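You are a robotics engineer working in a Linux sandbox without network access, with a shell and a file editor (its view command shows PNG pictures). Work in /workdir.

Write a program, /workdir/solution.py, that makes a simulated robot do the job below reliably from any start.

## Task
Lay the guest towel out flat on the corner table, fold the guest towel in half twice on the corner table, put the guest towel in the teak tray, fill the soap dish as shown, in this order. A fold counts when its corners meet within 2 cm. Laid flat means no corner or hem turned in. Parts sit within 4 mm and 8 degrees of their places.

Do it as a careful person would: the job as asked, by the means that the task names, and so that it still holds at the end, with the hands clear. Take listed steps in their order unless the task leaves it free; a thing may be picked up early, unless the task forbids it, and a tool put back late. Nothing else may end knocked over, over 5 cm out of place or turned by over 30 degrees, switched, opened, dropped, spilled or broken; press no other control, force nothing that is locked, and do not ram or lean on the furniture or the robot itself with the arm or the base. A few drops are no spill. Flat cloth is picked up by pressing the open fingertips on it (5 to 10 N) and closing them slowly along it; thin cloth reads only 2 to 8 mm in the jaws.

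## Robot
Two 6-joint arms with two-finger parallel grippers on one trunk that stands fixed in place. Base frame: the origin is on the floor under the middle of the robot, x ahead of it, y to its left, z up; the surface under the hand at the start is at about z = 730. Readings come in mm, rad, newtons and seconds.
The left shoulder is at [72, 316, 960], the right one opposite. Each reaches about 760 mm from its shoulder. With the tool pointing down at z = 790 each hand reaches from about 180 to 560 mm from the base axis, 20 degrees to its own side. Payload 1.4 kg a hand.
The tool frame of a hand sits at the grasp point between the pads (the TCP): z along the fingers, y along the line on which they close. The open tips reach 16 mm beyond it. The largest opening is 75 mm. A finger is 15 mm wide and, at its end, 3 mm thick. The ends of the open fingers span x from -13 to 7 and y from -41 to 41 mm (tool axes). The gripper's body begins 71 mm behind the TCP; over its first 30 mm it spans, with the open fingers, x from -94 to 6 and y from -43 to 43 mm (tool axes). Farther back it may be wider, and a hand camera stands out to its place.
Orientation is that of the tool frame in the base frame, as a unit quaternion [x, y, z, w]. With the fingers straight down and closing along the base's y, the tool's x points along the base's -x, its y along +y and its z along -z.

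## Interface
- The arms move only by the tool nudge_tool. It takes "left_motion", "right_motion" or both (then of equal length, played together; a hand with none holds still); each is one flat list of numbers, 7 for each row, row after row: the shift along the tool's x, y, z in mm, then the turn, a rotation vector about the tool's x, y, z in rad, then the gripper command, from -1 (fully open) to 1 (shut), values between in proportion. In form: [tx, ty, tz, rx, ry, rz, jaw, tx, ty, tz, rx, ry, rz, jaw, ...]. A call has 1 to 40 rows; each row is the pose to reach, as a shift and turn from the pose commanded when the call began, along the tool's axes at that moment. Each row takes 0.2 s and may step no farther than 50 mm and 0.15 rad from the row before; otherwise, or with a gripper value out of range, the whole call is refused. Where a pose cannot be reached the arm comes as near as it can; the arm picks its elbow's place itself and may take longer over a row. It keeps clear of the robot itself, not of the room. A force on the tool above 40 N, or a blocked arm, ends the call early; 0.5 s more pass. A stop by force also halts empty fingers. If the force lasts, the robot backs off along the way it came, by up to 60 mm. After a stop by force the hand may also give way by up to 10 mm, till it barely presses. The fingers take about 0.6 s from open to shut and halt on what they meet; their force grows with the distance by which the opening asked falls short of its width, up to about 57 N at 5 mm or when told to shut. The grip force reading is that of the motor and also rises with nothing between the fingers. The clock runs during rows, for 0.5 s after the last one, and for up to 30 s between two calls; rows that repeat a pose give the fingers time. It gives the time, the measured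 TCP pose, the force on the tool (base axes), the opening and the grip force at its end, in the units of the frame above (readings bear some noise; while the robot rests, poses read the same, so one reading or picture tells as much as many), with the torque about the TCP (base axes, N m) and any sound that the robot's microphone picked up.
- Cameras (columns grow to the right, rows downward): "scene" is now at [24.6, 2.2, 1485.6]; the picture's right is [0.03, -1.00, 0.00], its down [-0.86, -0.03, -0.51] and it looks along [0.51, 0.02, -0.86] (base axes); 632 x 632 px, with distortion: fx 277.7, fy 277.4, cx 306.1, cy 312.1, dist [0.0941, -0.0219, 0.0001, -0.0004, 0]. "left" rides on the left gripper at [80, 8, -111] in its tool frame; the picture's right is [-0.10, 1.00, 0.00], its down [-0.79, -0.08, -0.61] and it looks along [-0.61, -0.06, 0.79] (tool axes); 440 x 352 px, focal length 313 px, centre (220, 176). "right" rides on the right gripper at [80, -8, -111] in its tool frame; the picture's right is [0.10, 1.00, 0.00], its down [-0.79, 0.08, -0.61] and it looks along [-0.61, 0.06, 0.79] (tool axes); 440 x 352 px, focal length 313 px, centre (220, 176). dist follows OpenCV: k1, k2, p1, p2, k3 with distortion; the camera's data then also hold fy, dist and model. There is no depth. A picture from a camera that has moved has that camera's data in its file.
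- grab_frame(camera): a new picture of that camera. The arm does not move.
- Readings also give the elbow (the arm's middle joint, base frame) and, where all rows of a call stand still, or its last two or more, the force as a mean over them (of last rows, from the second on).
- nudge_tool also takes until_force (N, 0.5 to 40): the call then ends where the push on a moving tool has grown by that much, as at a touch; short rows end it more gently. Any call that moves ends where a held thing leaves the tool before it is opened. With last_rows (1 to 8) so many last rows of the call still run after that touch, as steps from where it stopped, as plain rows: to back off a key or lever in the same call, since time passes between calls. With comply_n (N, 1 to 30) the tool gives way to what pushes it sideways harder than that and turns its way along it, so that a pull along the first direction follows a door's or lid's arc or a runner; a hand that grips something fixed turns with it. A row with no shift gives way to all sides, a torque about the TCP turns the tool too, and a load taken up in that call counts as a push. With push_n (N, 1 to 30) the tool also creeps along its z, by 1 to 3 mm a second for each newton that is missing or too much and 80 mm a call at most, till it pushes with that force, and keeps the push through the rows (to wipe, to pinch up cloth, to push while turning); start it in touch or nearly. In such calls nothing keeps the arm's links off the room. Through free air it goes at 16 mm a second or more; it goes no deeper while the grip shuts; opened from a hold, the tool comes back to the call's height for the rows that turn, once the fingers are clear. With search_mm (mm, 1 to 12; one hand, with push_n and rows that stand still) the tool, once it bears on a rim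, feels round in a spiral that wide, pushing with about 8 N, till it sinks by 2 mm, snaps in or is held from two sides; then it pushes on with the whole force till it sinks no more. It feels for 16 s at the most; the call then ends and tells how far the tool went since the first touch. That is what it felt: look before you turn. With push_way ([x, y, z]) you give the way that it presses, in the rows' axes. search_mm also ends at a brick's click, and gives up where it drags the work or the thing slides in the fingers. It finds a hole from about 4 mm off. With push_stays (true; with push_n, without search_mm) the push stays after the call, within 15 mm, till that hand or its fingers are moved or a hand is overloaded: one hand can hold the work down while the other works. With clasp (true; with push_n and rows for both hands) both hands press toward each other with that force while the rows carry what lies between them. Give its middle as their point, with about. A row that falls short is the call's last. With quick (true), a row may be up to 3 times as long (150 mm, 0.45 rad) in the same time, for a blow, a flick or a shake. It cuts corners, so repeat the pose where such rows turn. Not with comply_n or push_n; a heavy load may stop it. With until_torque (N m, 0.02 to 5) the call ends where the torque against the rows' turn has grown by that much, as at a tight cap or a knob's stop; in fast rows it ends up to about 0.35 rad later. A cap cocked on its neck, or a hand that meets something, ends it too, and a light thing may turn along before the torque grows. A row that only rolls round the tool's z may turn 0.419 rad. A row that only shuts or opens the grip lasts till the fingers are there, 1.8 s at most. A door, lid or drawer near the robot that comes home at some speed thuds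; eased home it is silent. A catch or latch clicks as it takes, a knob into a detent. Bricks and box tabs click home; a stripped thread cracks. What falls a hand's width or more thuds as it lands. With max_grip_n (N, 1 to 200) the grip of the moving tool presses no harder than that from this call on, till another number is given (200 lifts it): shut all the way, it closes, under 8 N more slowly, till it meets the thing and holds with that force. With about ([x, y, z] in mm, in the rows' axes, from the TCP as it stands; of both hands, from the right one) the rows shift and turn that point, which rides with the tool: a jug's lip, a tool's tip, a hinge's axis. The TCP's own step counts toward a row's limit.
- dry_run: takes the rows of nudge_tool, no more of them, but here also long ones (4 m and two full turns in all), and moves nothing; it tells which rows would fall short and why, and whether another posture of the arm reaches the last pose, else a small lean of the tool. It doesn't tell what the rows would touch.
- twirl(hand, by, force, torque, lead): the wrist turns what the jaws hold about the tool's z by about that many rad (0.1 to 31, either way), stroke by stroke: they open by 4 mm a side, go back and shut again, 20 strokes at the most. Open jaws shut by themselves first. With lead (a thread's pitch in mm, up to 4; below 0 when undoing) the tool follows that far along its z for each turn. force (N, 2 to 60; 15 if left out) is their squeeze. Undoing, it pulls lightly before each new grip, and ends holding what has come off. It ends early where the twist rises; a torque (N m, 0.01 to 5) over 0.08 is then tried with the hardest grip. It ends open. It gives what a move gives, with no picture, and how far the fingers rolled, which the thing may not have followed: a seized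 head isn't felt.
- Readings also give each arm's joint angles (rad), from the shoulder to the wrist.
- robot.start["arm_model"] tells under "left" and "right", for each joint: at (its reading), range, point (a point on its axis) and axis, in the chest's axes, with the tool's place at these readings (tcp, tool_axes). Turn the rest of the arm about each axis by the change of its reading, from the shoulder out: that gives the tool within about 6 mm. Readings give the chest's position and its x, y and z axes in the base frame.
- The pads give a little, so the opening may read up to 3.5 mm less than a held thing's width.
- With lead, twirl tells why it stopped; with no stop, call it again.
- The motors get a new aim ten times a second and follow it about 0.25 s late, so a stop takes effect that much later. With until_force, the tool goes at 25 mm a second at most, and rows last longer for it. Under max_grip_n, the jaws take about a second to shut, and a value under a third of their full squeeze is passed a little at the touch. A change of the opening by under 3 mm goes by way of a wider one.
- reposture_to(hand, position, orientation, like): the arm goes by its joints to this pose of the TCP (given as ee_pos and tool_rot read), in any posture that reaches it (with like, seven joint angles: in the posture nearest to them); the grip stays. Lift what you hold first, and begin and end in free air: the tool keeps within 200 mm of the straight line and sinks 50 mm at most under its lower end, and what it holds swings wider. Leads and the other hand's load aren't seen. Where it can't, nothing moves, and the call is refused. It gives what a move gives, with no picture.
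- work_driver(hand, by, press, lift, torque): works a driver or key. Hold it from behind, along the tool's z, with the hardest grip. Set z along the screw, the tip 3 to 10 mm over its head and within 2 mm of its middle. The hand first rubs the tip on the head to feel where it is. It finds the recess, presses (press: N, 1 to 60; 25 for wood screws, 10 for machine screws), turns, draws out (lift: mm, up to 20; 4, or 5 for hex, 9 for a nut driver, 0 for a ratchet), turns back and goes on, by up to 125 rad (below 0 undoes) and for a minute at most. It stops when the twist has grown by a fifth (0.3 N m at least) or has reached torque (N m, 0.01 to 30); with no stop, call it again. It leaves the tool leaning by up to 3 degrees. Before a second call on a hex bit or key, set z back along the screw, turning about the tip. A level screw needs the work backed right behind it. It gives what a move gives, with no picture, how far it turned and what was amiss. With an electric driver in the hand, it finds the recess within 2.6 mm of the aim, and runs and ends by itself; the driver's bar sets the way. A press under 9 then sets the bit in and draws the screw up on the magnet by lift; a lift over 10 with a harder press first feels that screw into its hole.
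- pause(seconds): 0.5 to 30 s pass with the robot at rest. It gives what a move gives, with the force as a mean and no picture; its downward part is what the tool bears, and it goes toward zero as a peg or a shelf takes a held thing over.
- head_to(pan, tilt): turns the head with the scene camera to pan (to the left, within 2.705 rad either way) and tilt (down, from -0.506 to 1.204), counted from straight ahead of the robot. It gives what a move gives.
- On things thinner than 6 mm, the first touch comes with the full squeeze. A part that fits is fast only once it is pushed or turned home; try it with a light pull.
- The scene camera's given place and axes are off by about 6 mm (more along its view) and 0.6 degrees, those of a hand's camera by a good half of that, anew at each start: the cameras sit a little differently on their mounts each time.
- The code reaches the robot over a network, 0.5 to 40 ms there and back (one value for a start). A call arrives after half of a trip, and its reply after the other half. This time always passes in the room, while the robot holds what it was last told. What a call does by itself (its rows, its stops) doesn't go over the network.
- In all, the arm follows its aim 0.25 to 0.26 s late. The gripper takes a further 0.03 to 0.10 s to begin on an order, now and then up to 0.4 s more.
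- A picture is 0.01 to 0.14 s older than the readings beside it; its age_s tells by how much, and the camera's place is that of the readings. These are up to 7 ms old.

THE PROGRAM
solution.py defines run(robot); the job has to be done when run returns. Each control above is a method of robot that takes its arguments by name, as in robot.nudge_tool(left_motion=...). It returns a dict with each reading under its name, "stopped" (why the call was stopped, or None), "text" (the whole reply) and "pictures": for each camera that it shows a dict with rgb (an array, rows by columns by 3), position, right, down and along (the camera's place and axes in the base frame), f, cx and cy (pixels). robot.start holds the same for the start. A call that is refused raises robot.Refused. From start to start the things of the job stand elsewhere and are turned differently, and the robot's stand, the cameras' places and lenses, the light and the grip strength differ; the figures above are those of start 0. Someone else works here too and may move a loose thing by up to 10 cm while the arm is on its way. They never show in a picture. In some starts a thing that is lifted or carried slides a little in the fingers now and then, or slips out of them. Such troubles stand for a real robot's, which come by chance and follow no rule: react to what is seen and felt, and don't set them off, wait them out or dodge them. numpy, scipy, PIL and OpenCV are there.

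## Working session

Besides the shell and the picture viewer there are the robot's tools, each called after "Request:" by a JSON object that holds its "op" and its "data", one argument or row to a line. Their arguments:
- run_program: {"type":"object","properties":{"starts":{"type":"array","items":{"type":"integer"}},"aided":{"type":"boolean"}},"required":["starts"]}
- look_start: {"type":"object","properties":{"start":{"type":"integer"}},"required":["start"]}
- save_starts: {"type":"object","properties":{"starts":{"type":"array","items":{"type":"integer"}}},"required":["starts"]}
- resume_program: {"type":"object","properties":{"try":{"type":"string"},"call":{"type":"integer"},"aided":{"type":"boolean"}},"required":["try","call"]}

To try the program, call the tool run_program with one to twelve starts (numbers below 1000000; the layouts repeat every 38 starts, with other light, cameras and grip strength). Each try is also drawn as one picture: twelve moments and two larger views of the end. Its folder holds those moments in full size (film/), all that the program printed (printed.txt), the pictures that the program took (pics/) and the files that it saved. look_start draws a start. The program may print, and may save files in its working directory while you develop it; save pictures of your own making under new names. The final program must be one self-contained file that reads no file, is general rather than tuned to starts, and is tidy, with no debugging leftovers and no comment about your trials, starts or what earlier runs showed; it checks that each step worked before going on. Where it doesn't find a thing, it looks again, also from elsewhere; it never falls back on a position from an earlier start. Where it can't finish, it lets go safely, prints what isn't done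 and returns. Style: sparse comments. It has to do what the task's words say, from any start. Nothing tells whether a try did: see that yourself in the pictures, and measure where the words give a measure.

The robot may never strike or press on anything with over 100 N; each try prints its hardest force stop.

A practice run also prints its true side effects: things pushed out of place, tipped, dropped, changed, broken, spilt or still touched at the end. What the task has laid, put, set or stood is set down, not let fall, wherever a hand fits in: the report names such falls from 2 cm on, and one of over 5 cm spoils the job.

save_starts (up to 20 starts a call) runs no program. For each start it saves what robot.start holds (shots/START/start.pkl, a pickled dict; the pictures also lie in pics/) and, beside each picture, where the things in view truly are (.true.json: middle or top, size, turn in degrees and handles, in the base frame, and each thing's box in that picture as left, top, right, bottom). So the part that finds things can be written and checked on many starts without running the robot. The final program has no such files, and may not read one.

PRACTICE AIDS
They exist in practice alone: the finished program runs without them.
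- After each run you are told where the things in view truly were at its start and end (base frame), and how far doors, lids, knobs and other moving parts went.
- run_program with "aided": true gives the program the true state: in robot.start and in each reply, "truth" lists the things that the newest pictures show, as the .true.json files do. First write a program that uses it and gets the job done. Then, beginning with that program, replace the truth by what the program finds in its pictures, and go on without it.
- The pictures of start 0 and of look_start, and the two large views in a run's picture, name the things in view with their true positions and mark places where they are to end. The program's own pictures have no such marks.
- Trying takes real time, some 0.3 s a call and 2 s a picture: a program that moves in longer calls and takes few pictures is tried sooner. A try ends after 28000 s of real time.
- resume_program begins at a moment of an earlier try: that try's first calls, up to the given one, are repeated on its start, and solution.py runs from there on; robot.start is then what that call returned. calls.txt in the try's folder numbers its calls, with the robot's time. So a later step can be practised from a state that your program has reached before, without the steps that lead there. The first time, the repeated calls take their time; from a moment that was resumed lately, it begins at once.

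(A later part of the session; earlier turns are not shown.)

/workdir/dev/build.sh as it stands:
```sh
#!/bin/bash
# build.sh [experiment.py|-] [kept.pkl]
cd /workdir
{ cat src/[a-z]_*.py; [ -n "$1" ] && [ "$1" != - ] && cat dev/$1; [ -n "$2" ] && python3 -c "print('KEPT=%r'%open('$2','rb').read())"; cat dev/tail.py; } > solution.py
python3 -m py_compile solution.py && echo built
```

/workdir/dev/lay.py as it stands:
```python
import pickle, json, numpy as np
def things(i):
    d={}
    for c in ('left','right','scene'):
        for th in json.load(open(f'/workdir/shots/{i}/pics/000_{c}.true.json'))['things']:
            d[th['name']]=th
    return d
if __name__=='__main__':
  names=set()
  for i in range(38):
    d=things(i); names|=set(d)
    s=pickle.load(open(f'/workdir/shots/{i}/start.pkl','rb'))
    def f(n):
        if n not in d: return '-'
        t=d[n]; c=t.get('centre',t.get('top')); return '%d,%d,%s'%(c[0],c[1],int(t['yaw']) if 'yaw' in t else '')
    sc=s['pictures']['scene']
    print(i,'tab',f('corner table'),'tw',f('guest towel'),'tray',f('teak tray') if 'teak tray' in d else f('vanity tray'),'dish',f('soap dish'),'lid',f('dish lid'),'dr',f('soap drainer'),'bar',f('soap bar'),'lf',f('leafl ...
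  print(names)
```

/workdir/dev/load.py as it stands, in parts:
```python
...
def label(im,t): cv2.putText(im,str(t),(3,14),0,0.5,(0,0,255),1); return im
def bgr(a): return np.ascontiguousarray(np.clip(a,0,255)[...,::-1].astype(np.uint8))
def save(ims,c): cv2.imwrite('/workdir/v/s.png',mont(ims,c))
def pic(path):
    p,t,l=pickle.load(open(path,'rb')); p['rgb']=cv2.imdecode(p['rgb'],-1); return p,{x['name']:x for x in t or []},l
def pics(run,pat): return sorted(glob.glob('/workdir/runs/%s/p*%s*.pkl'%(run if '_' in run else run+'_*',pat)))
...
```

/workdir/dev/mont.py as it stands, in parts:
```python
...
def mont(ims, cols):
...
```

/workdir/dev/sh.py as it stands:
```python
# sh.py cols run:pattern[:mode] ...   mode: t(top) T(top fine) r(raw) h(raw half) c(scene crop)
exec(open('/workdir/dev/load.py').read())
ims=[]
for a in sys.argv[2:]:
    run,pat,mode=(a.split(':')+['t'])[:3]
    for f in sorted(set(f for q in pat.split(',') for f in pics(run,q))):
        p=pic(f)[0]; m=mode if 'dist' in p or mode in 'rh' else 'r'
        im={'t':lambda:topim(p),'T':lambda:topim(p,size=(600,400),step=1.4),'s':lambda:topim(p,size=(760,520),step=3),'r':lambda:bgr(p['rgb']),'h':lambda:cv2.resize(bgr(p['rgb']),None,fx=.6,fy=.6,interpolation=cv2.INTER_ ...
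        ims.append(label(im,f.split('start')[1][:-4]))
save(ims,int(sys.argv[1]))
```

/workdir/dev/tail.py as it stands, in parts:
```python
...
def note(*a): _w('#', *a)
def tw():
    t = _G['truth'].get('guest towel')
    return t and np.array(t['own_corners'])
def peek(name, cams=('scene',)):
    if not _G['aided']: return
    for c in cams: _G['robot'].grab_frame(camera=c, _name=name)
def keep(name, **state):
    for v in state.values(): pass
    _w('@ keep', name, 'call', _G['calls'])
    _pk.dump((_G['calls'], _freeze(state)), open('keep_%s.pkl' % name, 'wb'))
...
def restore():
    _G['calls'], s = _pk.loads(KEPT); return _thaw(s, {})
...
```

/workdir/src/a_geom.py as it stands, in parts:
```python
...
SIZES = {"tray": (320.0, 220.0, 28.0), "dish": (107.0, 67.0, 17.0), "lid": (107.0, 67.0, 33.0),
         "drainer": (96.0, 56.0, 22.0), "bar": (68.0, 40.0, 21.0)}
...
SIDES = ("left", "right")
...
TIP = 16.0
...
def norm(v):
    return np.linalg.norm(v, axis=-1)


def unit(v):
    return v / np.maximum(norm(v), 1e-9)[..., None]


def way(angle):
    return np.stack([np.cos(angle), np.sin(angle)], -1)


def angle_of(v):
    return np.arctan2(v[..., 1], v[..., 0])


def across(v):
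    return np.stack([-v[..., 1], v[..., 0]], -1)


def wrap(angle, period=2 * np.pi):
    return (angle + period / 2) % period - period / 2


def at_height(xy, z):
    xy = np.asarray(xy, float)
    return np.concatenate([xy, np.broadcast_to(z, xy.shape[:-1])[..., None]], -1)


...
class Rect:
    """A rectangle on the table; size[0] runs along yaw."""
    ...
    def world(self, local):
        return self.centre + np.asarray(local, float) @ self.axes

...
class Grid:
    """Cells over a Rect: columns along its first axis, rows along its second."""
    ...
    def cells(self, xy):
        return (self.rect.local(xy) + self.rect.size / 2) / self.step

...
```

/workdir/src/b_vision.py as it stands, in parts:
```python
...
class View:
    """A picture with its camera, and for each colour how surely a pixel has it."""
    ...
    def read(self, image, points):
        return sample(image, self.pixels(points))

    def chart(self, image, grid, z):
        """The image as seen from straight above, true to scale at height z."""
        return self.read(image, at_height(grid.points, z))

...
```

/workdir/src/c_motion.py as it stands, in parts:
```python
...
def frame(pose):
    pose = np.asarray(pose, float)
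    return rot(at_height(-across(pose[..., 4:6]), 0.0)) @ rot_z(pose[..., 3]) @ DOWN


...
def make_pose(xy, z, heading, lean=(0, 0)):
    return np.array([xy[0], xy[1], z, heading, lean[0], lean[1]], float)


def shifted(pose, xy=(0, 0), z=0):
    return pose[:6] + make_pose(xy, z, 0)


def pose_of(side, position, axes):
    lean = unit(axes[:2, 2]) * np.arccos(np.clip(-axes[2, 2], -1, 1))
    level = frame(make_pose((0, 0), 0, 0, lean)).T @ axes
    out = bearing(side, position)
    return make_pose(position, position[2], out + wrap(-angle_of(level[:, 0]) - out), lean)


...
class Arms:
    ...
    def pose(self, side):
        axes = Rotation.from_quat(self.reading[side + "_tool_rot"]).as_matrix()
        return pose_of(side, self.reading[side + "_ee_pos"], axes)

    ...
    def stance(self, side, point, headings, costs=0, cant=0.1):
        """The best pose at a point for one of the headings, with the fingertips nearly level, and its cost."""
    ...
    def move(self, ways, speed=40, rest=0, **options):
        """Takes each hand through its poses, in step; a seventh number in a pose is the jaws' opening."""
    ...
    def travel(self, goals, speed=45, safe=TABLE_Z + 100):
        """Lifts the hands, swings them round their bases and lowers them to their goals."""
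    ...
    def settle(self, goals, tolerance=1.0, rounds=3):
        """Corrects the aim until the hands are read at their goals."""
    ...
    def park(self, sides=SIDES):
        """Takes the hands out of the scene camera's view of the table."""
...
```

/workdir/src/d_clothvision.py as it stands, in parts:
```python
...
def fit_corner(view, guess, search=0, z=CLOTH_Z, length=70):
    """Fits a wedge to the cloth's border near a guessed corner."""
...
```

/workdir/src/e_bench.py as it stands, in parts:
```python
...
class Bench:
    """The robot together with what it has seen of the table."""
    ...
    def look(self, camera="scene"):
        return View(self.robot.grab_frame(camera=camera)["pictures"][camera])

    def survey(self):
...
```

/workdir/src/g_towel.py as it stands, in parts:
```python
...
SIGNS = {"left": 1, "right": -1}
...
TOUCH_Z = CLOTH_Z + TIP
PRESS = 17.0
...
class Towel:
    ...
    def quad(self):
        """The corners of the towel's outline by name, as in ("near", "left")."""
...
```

View /workdir/v/s.png

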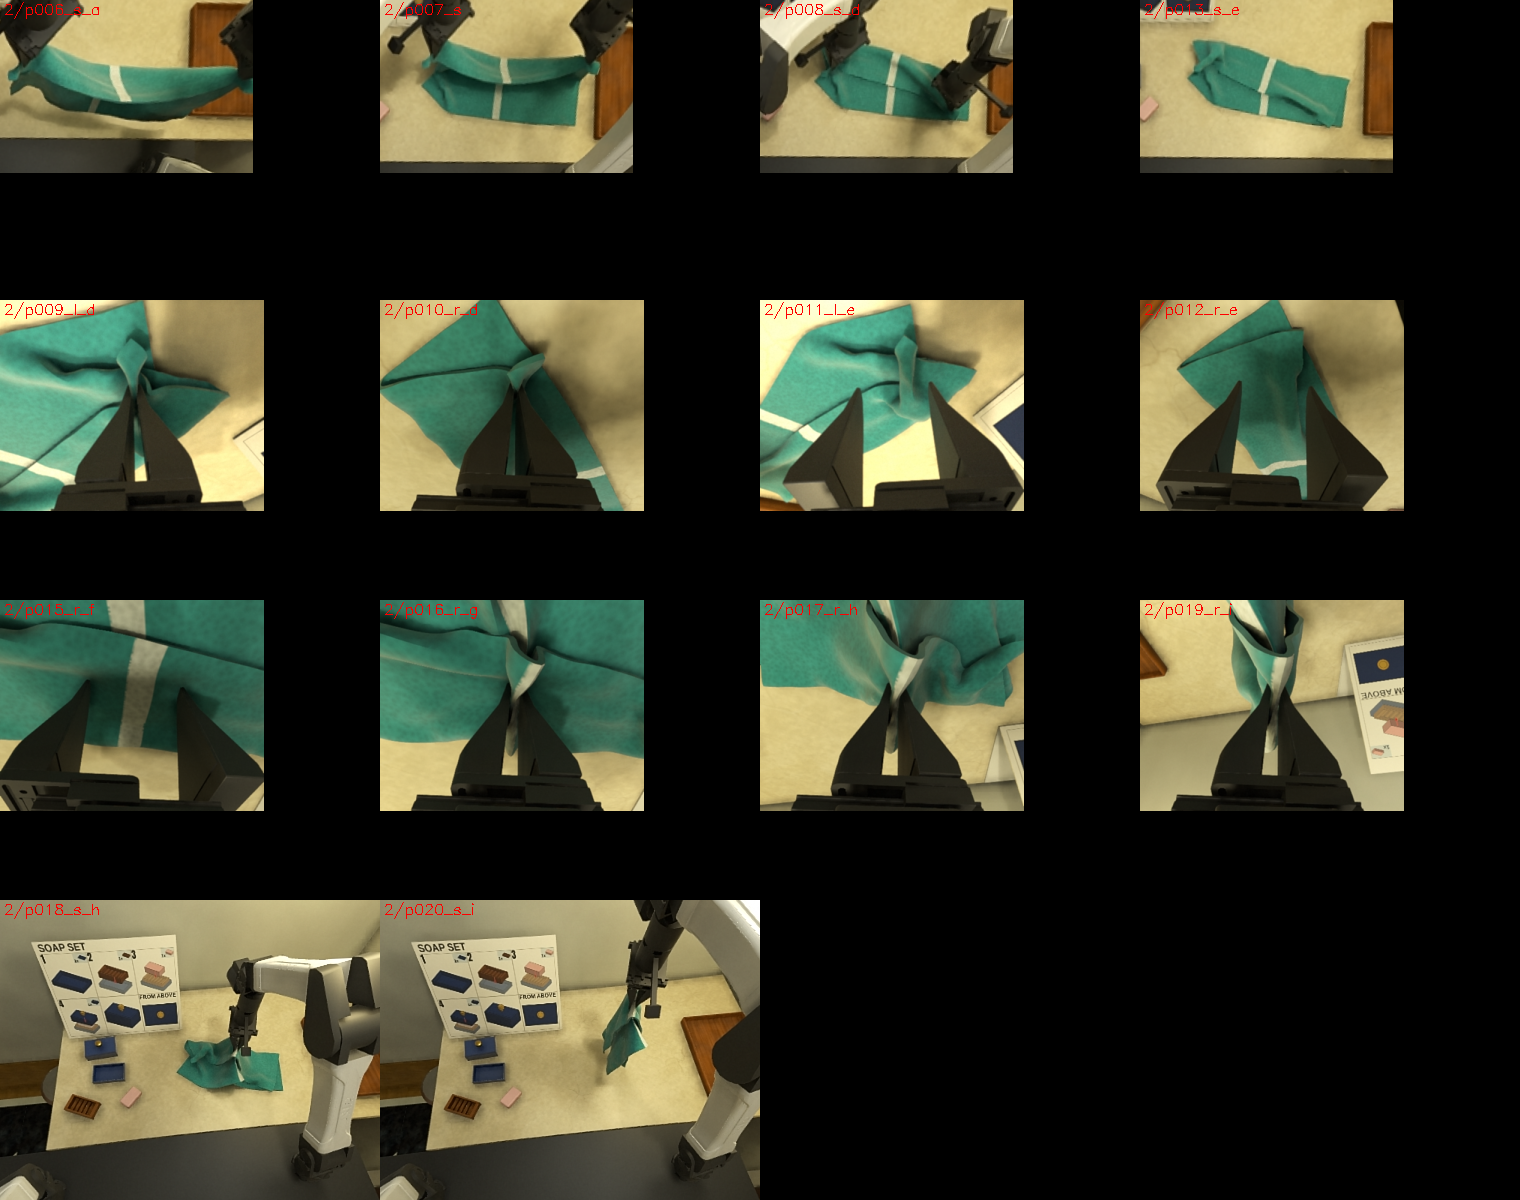

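```bash
cd /workdir; cat > dev/x6.py <<'E'
def nip(w,poses,opening):
    a=w.arms
    lag={s:a.aim[s][:2]-a.pose(s)[:2] for s in poses}
    a.move({s:np.append(shifted(p,lag[s],12),opening) for s,p in poses.items()},speed=15,rest=1)
    a.settle({s:shifted(p,z=12) for s,p in poses.items()},1.5,2)
    a.move({s:shifted(a.aim[s],z=p[2]-PRESS-a.aim[s][2]) for s,p in poses.items()},speed=15,rest=1); peek('press',list(poses))
    note('miss',{s:a.pose(s)[:2]-p[:2] for s,p in poses.items()})
    a.move({s:np.append(shifted(a.aim[s],z=6),0) for s in poses},speed=14,rest=1)
def trail(w,start,d,L,rate=20):
    a=w.arms
    st=[(0,L+15),(100,L-20),(100+.5*L,.5*L),(100+.82*L,.15*L),(100+.92*L,2)]
    a.move({s:[shifted(p,d*x,z) for x,z in st] for s,p in start.items()},speed=rate,rest=1)
def mism(): 
    K=tw(); note('corners',K.astype(int).tolist(),'pairs',[int(norm(K[i]-K[j])) for i,j in ((0,3),(1,2),(0,1),(2,3),(0,2),(1,3))])
def experiment(robot):
    S=restore(); w=S['w']; a=w.arms; b=w.bench; site=w.site
    Q,_=w.quad(); P={}; E={}
    for s in SIDES:
        n,f=Q['near',s].tip,Q['far',s].tip; E[s]=unit(f-n)
        P[s],c=a.stance(s,at_height((n+f)/2-SIGNS[s]*across(E[s])*18,TOUCH_Z),angle_of(E[s])+np.array([-1,1])*np.pi/2)
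    T={}
    for e,k in (('far',1),('near',-1)):
        g={s:np.append(shifted(P[s],k*75*E[s],25),52) for s in SIDES}
        a.travel(g) if k==1 else a.move(g,rest=1)
        for s in SIDES: T[e,s]=fit_corner(b.look(s),Q[e,s],27); note(e,s,T[e,s].tip,T[e,s].tip-Q[e,s].tip,T[e,s].fit)
    for s in SIDES:
        n,f=T['near',s].tip,T['far',s].tip; note('edge',norm(f-n))
        P[s][:2]=(n+f)/2-SIGNS[s]*across(E[s])*18-frame(P[s])[:2]@[-3,0,TIP]
    nip(w,P,52)
    span=norm(P['left'][:2]-P['right'][:2]); note('span',span)
    H={s:make_pose(site.world((120,SIGNS[s]*(span+10)/2)),TOUCH_Z,P[s][3]-wrap(P[s][3]-site.yaw-np.pi/2,np.pi)) for s in SIDES}
    a.move({s:[shifted(P[s],z=150),shifted(H[s],z=160)] for s in SIDES},speed=20,rest=2); peek('a',['scene','left','right'])
    trail(w,H,-site.axes[0],124); peek('b',['scene','left','right'])
    a.move({s:np.append(shifted(a.aim[s],-site.axes[0]*15,5),60) for s in SIDES},speed=14,rest=1)
    a.move({s:shifted(a.aim[s],-site.axes[0]*20,70) for s in SIDES},speed=20); peek('c',SIDES)
    a.park(); peek('d'); mism(); keep('half',w=w,home=S['home'])
    Q,o=w.quad(); c=np.mean([q.tip for q in Q.values()],0); h=angle_of(Q['near','left'].tip-Q['near','right'].tip)-np.pi/2
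    s='right'; P=make_pose(c+[5,8],TOUCH_Z+3,h)
    a.travel({s:np.append(shifted(P,z=25),70)}); v=b.look(s)
    g=Grid(Rect(P,h,(110,120)),1.); m=1-v.chart(v.colours['teal'],g,736); m*=v.chart(v.light,g,736)>-1.2
    prof=ndimage.uniform_filter1d(m.mean(1),20); off=prof.argmax()-60; note('stripe',off,prof.max())
    P=shifted(P,across(way(h))*off); nip(w,{s:P},70)
    H=make_pose(site.world((0,-150)),TOUCH_Z+5,site.yaw)
    a.move({s:[shifted(P,z=250),shifted(H,z=250)]},speed=20,rest=2); peek('e',[s,'scene']); mism()
    trail(w,{s:H},site.axes[1],215); peek('f',[s,'scene'])
    a.move({s:np.append(shifted(a.aim[s],site.axes[1]*15,5),70)},speed=14,rest=1)
    a.move({s:shifted(a.aim[s],site.axes[1]*20,70)},speed=20); peek('g',[s])
    a.move({s:shifted(a.aim[s],-site.axes[1]*220)},rest=1); peek('h',[s])
    a.park(); peek('i'); mism(); keep('quarter',w=w,home=S['home'])
E
dev/build.sh x6.py runs/012_start2/keep_flat.pkl
```

```text
built
```

Request:
{"op": "resume_program", "data": {
  "try": "012_start2",
  "call": 56,
  "aided": true
}}

```text
start 2: the program ran to its end; ended at 185 s after 48 calls; force stops 0; side effects: none; picture: runs/018_start2/film.png
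truly, at the start (base frame, mm): guest towel middle [342.0, -125.0, 753.0], its own corners [[376.0, -24.0, 733.0], [297.0, -169.0, 733.0], [317.0, -290.0, 733.0], [432.0, -25.0, 733.0]], 24% lying open; corner table top [495.0, -170.0, 730.0], turned -90.0 degrees; vanity tray top [424.0, -401.0, 736.0], turned -89.0 degrees; soap drainer middle [317.0, 299.0, 741.0], turned 66.0 degrees; soap bar middle [333.0, 147.0, 740.0], turned -42.0 degrees; dish lid middle [533.0, 249.0, 756.0], turned 95.0 degrees; soap dish middle [432.0, 220.0, 738.0], turned -90.0 degrees; teak tray middle [424.0, -401.0, 744.0], turned -89.0 degrees
truly, at the end (base frame, mm): guest towel middle [395.0, -173.0, 742.0], its own corners [[445.0, -301.0, 733.0], [450.0, -299.0, 737.0], [466.0, -297.0, 740.0], [479.0, -271.0, 733.0]], 27% lying open; corner table top [495.0, -170.0, 730.0], turned -90.0 degrees; vanity tray top [419.0, -606.0, 736.0], turned -91.0 degrees; soap drainer middle [317.0, 299.0, 741.0], turned 66.0 degrees; soap bar middle [333.0, 147.0, 740.0], turned -42.0 degrees; dish lid middle [533.0, 249.0, 756.0], turned 95.0 degrees
calls 104 sim 185.0 real 214
```

```bash
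cd /workdir; cat runs/018_start2/log.txt | grep -v "pic p..._[lr]"; python3 - <<'E'
s=open('dev/mont.py').read(); print(s)
E
python3 dev/sh.py 5 018_start2:s_a,s_b,s_d,s_e,s_f,s_i:s 018_start2:l_a,r_a,l_b,r_b,l_c,r_c,press,r_e,r_f,r_g,r_h:h
```

```text
57 pic p001_s [[279,49,733],[238,-446,741],[519,-467,736],[557,9,733]] 0.95 742.0
58 t129  l n27 [482.   -1.7 765.8] [-99   5   0] F [-3  4 -1] g 51.5 r n27 [ 448.7 -456.1  773.5] [-95   0   0] F [-3  1  1] g 52.2
# far left [560.4 -17.5] [  5.2 -22.5] 0.54
# far right [ 525.5 -468.9] [ 8.2 12.2] 0.76
61 t131  l n5 [339.1  14.8 772.2] [-99   0   0] F [ 4 -6 -2] g 51.5 r n5 [ 303.4 -443.6  771.3] [-95   0   0] F [ 2 -1  0] g 52.2
# near left [258.2  58.1] [-14.8  10.2] 0.84
# near right [ 235.5 -447.1] [4.8 9. ] 0.67
# edge 311.56
# edge 290.82
64 t133  l n7 [405.5  10.3 761.8] [-99   0   0] F [-1  1  1] g 51.5 r n7 [ 380.  -438.5  761. ] [-95   0   0] F [-2  1  0] g 52.2
65 t134  l n1 [408.1   6.  760.1] [-99   0   0] F [-4  4  0] g 51.5 r n1 [ 381.4 -436.7  761.4] [-95   0   0] F [-1  0  0] g 52.2
66 t135  l n3 [409.4   5.2 749.1] [-98   0   0] F [-2  2  6] g 51.5 r n3 [ 382.7 -437.4  749.3] [-95   0   0] F [-3  1 10] g 52.4
# miss {'left': array([ 2.3, -0.3]), 'right': array([ 0.4, -0.3])}
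69 t136  l n5 [413.6   3.7 750.1] [-99   1   0] F [ 6 -6  3] g 3.9 r n5 [ 385.2 -436.8  749.1] [-95   0   1] F [-2  1  5] g 4.4
# span 443.28
70 t140  l n17 [508.5   6.1 902.4] [-93  13  -8] F [ 4 -4  0] g 3.7 r n17 [ 492.  -447.7  907.8] [-92   0   0] F [-3  1  0] g 4.4
71 pic p008_s_a [[520,27,750],[484,-465,759],[502,-475,771],[525,19,747]] 0.13 905.0
74 t145  l n18 [302.3  12.4 754.2] [-93   1  -1] F [ 1 -1  1] g 3.7 r n18 [ 282.5 -436.8  755.8] [-93   1   0] F [ 0 -1  5] g 3.9
75 pic p011_s_b [[422,37,735],[402,-459,733],[401,-468,737],[446,28,734]] 0.5 753.0
78 t147  l n6 [284.8  15.4 755.4] [-93   0   0] F [1 0 0] g 60.0 r n6 [ 266.  -437.1  755.3] [-92   0   0] F [ 1 -1  0] g 59.6
79 t149  l n4 [262.8  18.4 824.3] [-92   0   1] F [-1  1 -1] g 60.0 r n4 [ 244.9 -434.   823.9] [-92   0   0] F [ 3 -2 -2] g 59.6
82 t154  l n26 [ 332.9  486.6 1207.6] [34 71 48] F [0 2 4] g 60.0 r n26 [ 340.  -474.  1208.6] [-32  73 -45] F [-1 -2  0] g 59.6
83 pic p016_s_d [[429,34,735],[414,-454,733],[414,-463,739],[453,23,733]] 0.5 754.0
# corners [[429, 34, 735], [414, -454, 733], [414, -463, 739], [453, 23, 733]] pairs [26, 10, 488, 487, 497, 478]
@ keep half call 83
84 pic p017_s [[429,34,735],[414,-454,733],[414,-463,739],[453,23,733]] 0.5 754.0
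85 t160  r n18 [ 363.9 -212.3  776.1] [-4  0  0] F [-1  0  0] g 69.7
# stripe -10 0.99
87 t161  r n3 [ 361.3 -219.   764.4] [-4  0  0] F [0 1 1] g 69.7
88 t162  r n1 [ 360.9 -221.8  763.4] [-4  0  0] F [-4  1  1] g 69.7
89 t163  r n3 [ 360.8 -221.1  750.7] [-4  0  0] F [-4  0 13] g 69.7
# miss {'right': array([-1. , -0.1])}
91 t165  r n6 [ 363.  -220.8  751.6] [-4  0  0] F [0 0 7] g 8.7
92 t170  r n24 [ 377.  -363.5 1004.8] [-3  0  0] F [-1  2 -2] g 8.5
94 pic p021_s_e [[439,-343,739],[445,-354,768],[458,-377,775],[473,-344,766]] 0.07 1010.0
# corners [[439, -343, 739], [445, -354, 768], [458, -377, 775], [473, -344, 766]] pairs [43, 27, 31, 37, 53, 29]
95 t176  r n23 [386.9 -72.8 762. ] [-2 -1  0] F [-3 -3  4] g 8.5
97 pic p023_s_f [[445,-294,733],[451,-293,738],[467,-290,741],[479,-264,733]] 0.25 771.0
98 t178  r n6 [390.7 -53.8 763.5] [-2  0  0] F [-2 -1  1] g 69.5
99 t179  r n4 [390.1 -36.7 827.2] [-2  0  0] F [ 1  0 -1] g 69.5
101 t181  r n7 [ 379.5 -255.9  829.1] [-2  0  0] F [4 0 0] g 69.5
103 t185  r n17 [ 339.8 -476.9 1208.8] [-32  72 -46] F [0 1 0] g 69.5
104 pic p026_s_i [[445,-301,733],[450,-299,737],[466,-297,740],[479,-271,733]] 0.27 771.0
# corners [[445, -301, 733], [450, -299, 737], [466, -297, 740], [479, -271, 733]] pairs [45, 16, 6, 29, 22, 40]
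@ keep quarter call 104
import cv2, numpy as np, sys
def mont(ims, cols):
    h=max(i.shape[0] for i in ims); w=max(i.shape[1] for i in ims)
    rows=(len(ims)+cols-1)//cols
    out=np.zeros((rows*h,cols*w,3),np.uint8)
    for k,i in enumerate(ims):
        if i.ndim==2: i=np.dstack([i]*3)
        out[k//cols*h:k//cols*h+i.shape[0],k%cols*w:k%cols*w+i.shape[1]]=i
    return out
```

View /workdir/v/s.png

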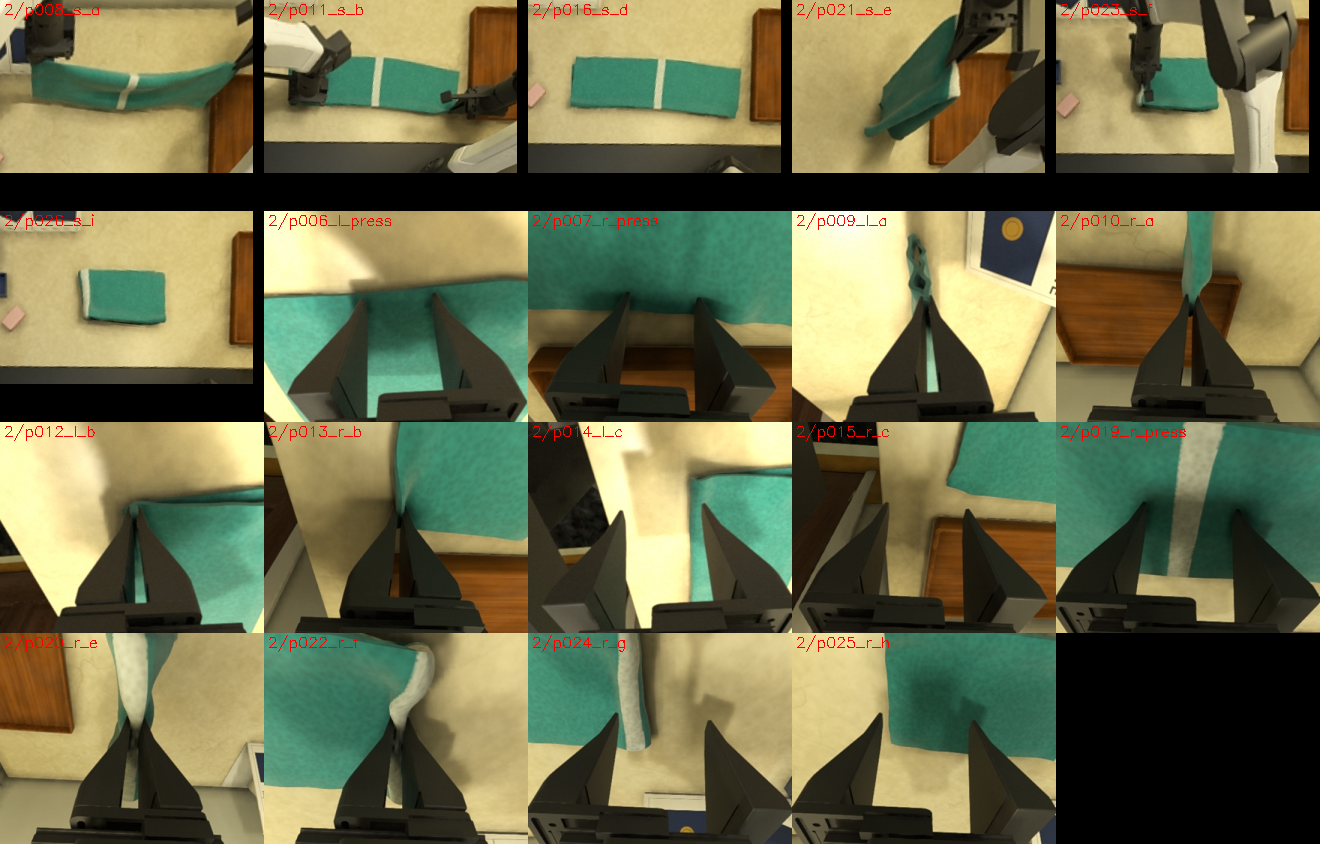

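```bash
cd /workdir; cat > dev/z.py <<'E'
exec(open('/workdir/dev/load.py').read())
ims=[]
for pat in ['001','016','026']:
    p,t,l=pic(pics('018_start2',pat)[0]); K=np.array(t['guest towel']['own_corners']); v=View(p)
    g=Grid(Rect((400,-200),-np.pi/2,(572,457)),1.3); im=bgr(v.chart(np.float32(p['rgb']),g,733))
    for k in K: cv2.circle(im,tuple(np.round(g.cells(k[:2])).astype(int)),2,(0,0,255),-1)
    ims.append(im[::-1].copy())
for pat in ['002','004','006']: ims.append(bgr(pic(pics('018_start2',pat)[0])[0]['rgb']))
save(ims,3); print(t['guest towel'])
E
cd dev; python3 z.py
```

```text
{'name': 'guest towel', 'centre': [395.0, -173.0, 742.0], 'corners': [[469.0, -44.0, 741.0], [329.0, -65.0, 755.0], [321.0, -295.0, 753.0], [466.0, -297.0, 740.0]], 'top_z': 771.0, 'own_corners': [[445.0, -301.0, 733.0], [450.0, -299.0, 737.0], [466.0, -297.0, 740.0], [479.0, -271.0, 733.0]], 'lies_open': 0.27}
```

View /workdir/v/s.png

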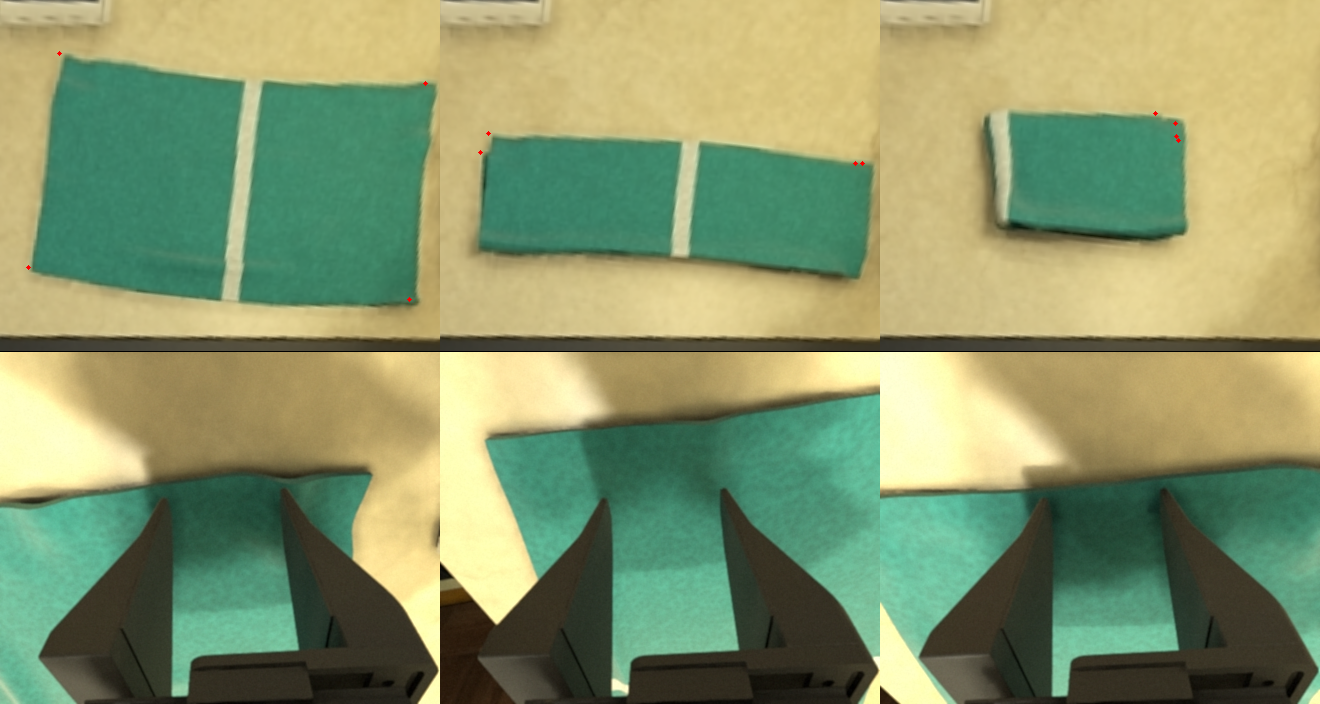

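```bash
cd /workdir; cat dev/fit0.py; cat dev/lay.py | head -30; cat > dev/z.py <<'E'
exec(open('/workdir/dev/load.py').read())
ims=[]
for s in (3,18,31):
    D,T=pickle.load(open('/workdir/runs/011_start%d/data.pkl'%s,'rb'))
    print([(n,np.round(pose_of('left',l['left_ee_pos'],Rotation.from_quat(l['left_tool_rot']).as_matrix())[2:4],1).tolist()) for n,g,l in D]) if s==3 else 0
    seen=set()
    for n,g,l in D[::-1]:
        k=n.rstrip('0123456789_')
        if 'left' in g['pictures'] and k not in seen: seen.add(k); ims.append(label(bgr(g['pictures']['left']['rgb']),n))
print(T['soap dish'],T['dish lid'])
save(ims,4)
E
cd dev; python3 z.py
```

```text
exec(open('/workdir/dev/base0.py').read())
from scipy import ndimage as ndi
from scipy.optimize import least_squares
from mont import mont
def ring(l,w,z):
    c=np.array([[l/2,w/2,z],[-l/2,w/2,z],[-l/2,-w/2,z],[l/2,-w/2,z]])
    return [(c[i],c[(i+1)%4]) for i in range(4)]
def samples(edges,n=14):
    t=(np.arange(n)+.5)/n*.86+.07
    P=np.concatenate([a+(b-a)*t[:,None] for a,b in edges]); D=np.concatenate([np.tile((b-a)/np.linalg.norm(b-a),(n,1)) for a,b in edges])
    return P,D
def look(img,uv):
    sh=uv.shape[:-1]; uv=uv.reshape(-1,sh[-1],2).astype(np.float32)
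    return cv2.remap(img,uv[...,0],uv[...,1],cv2.INTER_LINEAR,borderMode=cv2.BORDER_REPLICATE).reshape(sh+img.shape[2:])
def feat(rgb,s=.7): return cv2.GaussianBlur(rgb.astype(np.float32),(0,0),s)
def normals(cam,P,D):
    u=cam.px(P); d=cam.px(P+D)-u; d/=np.linalg.norm(d,axis=-1,keepdims=True)
    return u,np.stack([-d[...,1],d[...,0]],-1)
def score(cam,F,P,D,R,t,w=1.2):
    u,n=normals(cam,np.einsum('kij,nj->kni',R,P)+t[:,None],np.einsum('kij,nj->kni',R,D))
    d=look(F,u+w*n)-look(F,u-w*n); g=(d[...,0]-d[...,2])/100
    return (np.sign(g)*np.sqrt(abs(g))).mean(1)
def coarse(cam,P,D,c,yaw):
    F=feat(cam.rgb,1.2)
    G=np.array(np.meshgrid(np.arange(-34,35,2.),np.arange(-34,35,2.),np.radians(np.arange(-9,10,1.5)))).reshape(3,-1).T
    R=Rot.from_euler('z',G[:,2]+yaw).as_matrix(); t=np.c_[G[:,:2]+c[:2],np.full(len(G),730)]
    s=score(cam,F,P[::2],D[::2],R,t,2); res=[]
    rng=np.random.default_rng(0); F=feat(cam.rgb)
    for k in np.argsort(-s)[:8]:
        Rb,tb=R[k],t[k]
        for sg in (1,1,.7,.7,.5,.5,.3,.3,.2,.1):
            ray=(tb-cam.p)/np.linalg.norm(tb-cam.p)
            Rs=Rot.from_rotvec(rng.normal(size=(200,3))*.03*sg).as_matrix()@Rb; ts=tb+rng.normal(size=(200,3))*sg+ray*rng.normal(size=(200,1))*5*sg
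            Rs[0],ts[0]=Rb,tb
            ss=score(cam,F,P,D,Rs,ts); j=ss.argmax(); Rb,tb=Rs[j],ts[j]
        res.append((ss[j],Rb,tb))
    return max(res,key=lambda r:r[0])
def edgepts(cam,P,D,R,t,reach=2):
    F=cv2.GaussianBlur(cam.rgb.astype(np.float32),(0,0),.6)
    u,n=normals(cam,P@R.T+t,D@R.T); s=np.arange(-reach,reach+.01,.1)
    q=u[:,None]+n[:,None]*s[:,None]
    w=look(F,u+1.8*n)-look(F,u-1.8*n); w/=np.linalg.norm(w,axis=-1,keepdims=True)+1e-6
    g=((look(F,q+.8*n[:,None])-look(F,q-.8*n[:,None]))*w[:,None]).sum(-1)
    g=ndi.gaussian_filter1d(g,4,axis=1,mode='nearest')
    k=g.argmax(1); good=(k>0)&(k<len(s)-1)&(g.max(1)>10)
    return u+n*s[k][:,None],n,good
def refine(cam,P,D,R,t):
    for it in range(2):
        e,n,good=edgepts(cam,P,D,R,t)
        f=lambda x:((cam.px(P@(rot(x[:3])@R).T+t+x[3:])-e)*n).sum(1)[good]
        r=least_squares(f,np.zeros(6),loss='cauchy',f_scale=.3,x_scale=[.01]*3+[1]*3); R=rot(r.x[:3])@R; t=t+r.x[3:]
    return R,t,(e,n,good),np.median(abs(r.fun))
def draw(cam,edges,R,t,k=2):
    im=cv2.resize(cam.rgb[...,::-1],None,fx=k,fy=k,interpolation=cv2.INTER_CUBIC)
    for a,b in edges:
        u=((cam.px(np.array([a,b])@R.T+t)+.5)*k-.5)*16
        cv2.line(im,tuple(u[0].astype(int)),tuple(u[1].astype(int)),(0,0,255),1,cv2.LINE_AA,4)
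    return im
if __name__=='__main__':
    E=ring(107,67,17); P,D=samples(E,24); res={}; ims=[]
    for s in (0,3,6,14,18,22,31,33):
        out,T=pickle.load(open(f'../runs/011_start{s}/data.pkl','rb')); d=T['soap dish']; res[s]=[]
        for n,r,last in out:
            if n!='soap dish': continue
            cam=Cam(r['pictures']['left']); y=np.radians(d['yaw'])
            sc,R,t=coarse(cam,P,D,np.array(d['centre']),y); R,t,e,m=refine(cam,P,D,R,t)
            res[s].append((r['pictures']['left'],last,R,t,e,m,d))
            # true <- read transform
            Q=rotz(y)@R.T; tcp=np.array(last['left_ee_pos']); tt=Q@(tcp-t)+np.r_[d['centre'][:2],730]
            if s in(0,3,6,18,33): print(s,tcp.astype(int),'m %.2f'%m,'seen',t-np.r_[d['centre'][:2],730],'rot',np.degrees(rvec(Q)),'tcp',tt-tcp)
            if s in (6,): ims.append(draw(cam,E,R,t,1))
    pickle.dump(res,open('dishfits.pkl','wb')); cv2.imwrite('../v/s.png',mont(ims,5))
import pickle, json, numpy as np
def things(i):
    d={}
    for c in ('left','right','scene'):
        for th in json.load(open(f'/workdir/shots/{i}/pics/000_{c}.true.json'))['things']:
            d[th['name']]=th
    return d
if __name__=='__main__':
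  names=set()
  for i in range(38):
    d=things(i); names|=set(d)
    s=pickle.load(open(f'/workdir/shots/{i}/start.pkl','rb'))
    def f(n):
        if n not in d: return '-'
        t=d[n]; c=t.get('centre',t.get('top')); return '%d,%d,%s'%(c[0],c[1],int(t['yaw']) if 'yaw' in t else '')
    sc=s['pictures']['scene']
    print(i,'tab',f('corner table'),'tw',f('guest towel'),'tray',f('teak tray') if 'teak tray' in d else f('vanity tray'),'dish',f('soap dish'),'lid',f('dish lid'),'dr',f('soap drainer'),'bar',f('soap bar'),'lf',f('leaflet'),'f%d'%sc['f'],s['head pan, tilt'],sc['rgb'].shape[0])
  print(names)
[('scene', [1199.3, 0.6]), ('soap drainer', [843.9, 0.1]), ('soap bar', [842.6, 0.7]), ('dish lid', [863.1, 0.2]), ('soap dish', [840.2, -0.0]), ('soap dish', [843.3, 0.0]), ('soap dish', [837.9, -0.0]), ('soap dish', [840.1, -0.0]), ('soap dish', [841.1, 0.0]), ('soap dish', [897.7, -0.0]), ('soap dish', [842.7, -0.8]), ('soap dish', [838.4, -1.6]), ('soap dish', [812.0, -1.6])]
{'name': 'soap dish', 'centre': [432.0, 20.0, 738.0], 'size': [107.0, 67.0, 17.0], 'yaw': -90.0, 'tilt': 0, 'foot_top_z': [730.0, 747.0]} {'name': 'dish lid', 'centre': [526.0, -84.0, 756.0], 'size': [107.0, 67.0, 53.0], 'yaw': -98.0, 'tilt': 0, 'foot_top_z': [730.0, 783.0]}
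```

View /workdir/v/s.png

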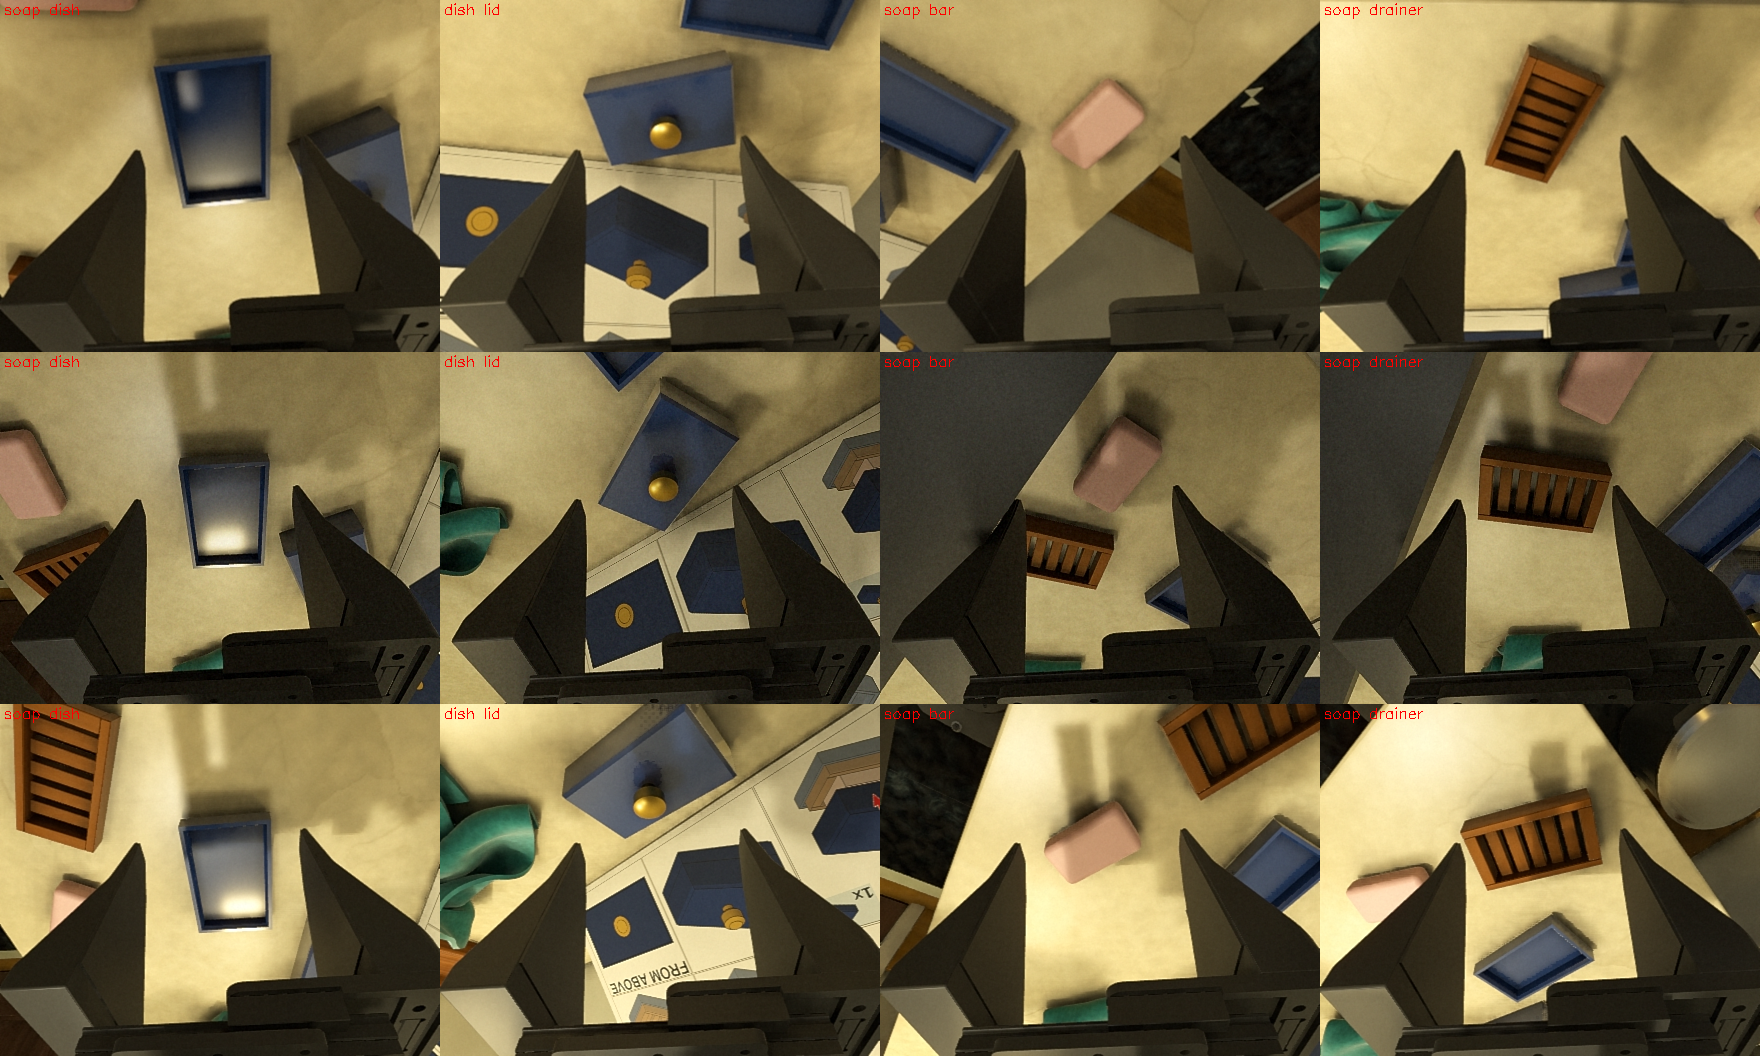

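```bash
cd /workdir; cat > dev/x7.py <<'E'
def experiment(robot):
    b=Bench(robot); b.survey(); a=b.arms; d=b.things['dish']; s='left'
    P,c=a.stance(s,at_height(d.centre,815),d.yaw+np.array([0,np.pi]))
    a.travel({s:P}); b.look(s)
    for k,m in ((0,35),(1,35),(2,20),(3,.3)):
        for sg in (1,-1):
            Q=P.copy(); Q[k]+=sg*m
            a.move({s:Q},speed=15,rest=1); b.look(s); a.move({s:P},speed=15,rest=1); b.look(s)
    for n in ('drainer','bar','lid'):
        d=b.things[n]; z=730+16+25+SIZES[n][2]+20*(n=='lid')
        P,c=a.stance(s,at_height(d.centre,z),d.yaw+np.arange(8 if n=='lid' else 2)*np.pi/(4 if n=='lid' else 1))
        if np.isfinite(c): a.travel({s:P}); robot.grab_frame(camera=s,_name=n)
E
dev/build.sh x7.py
```

```text
built
```

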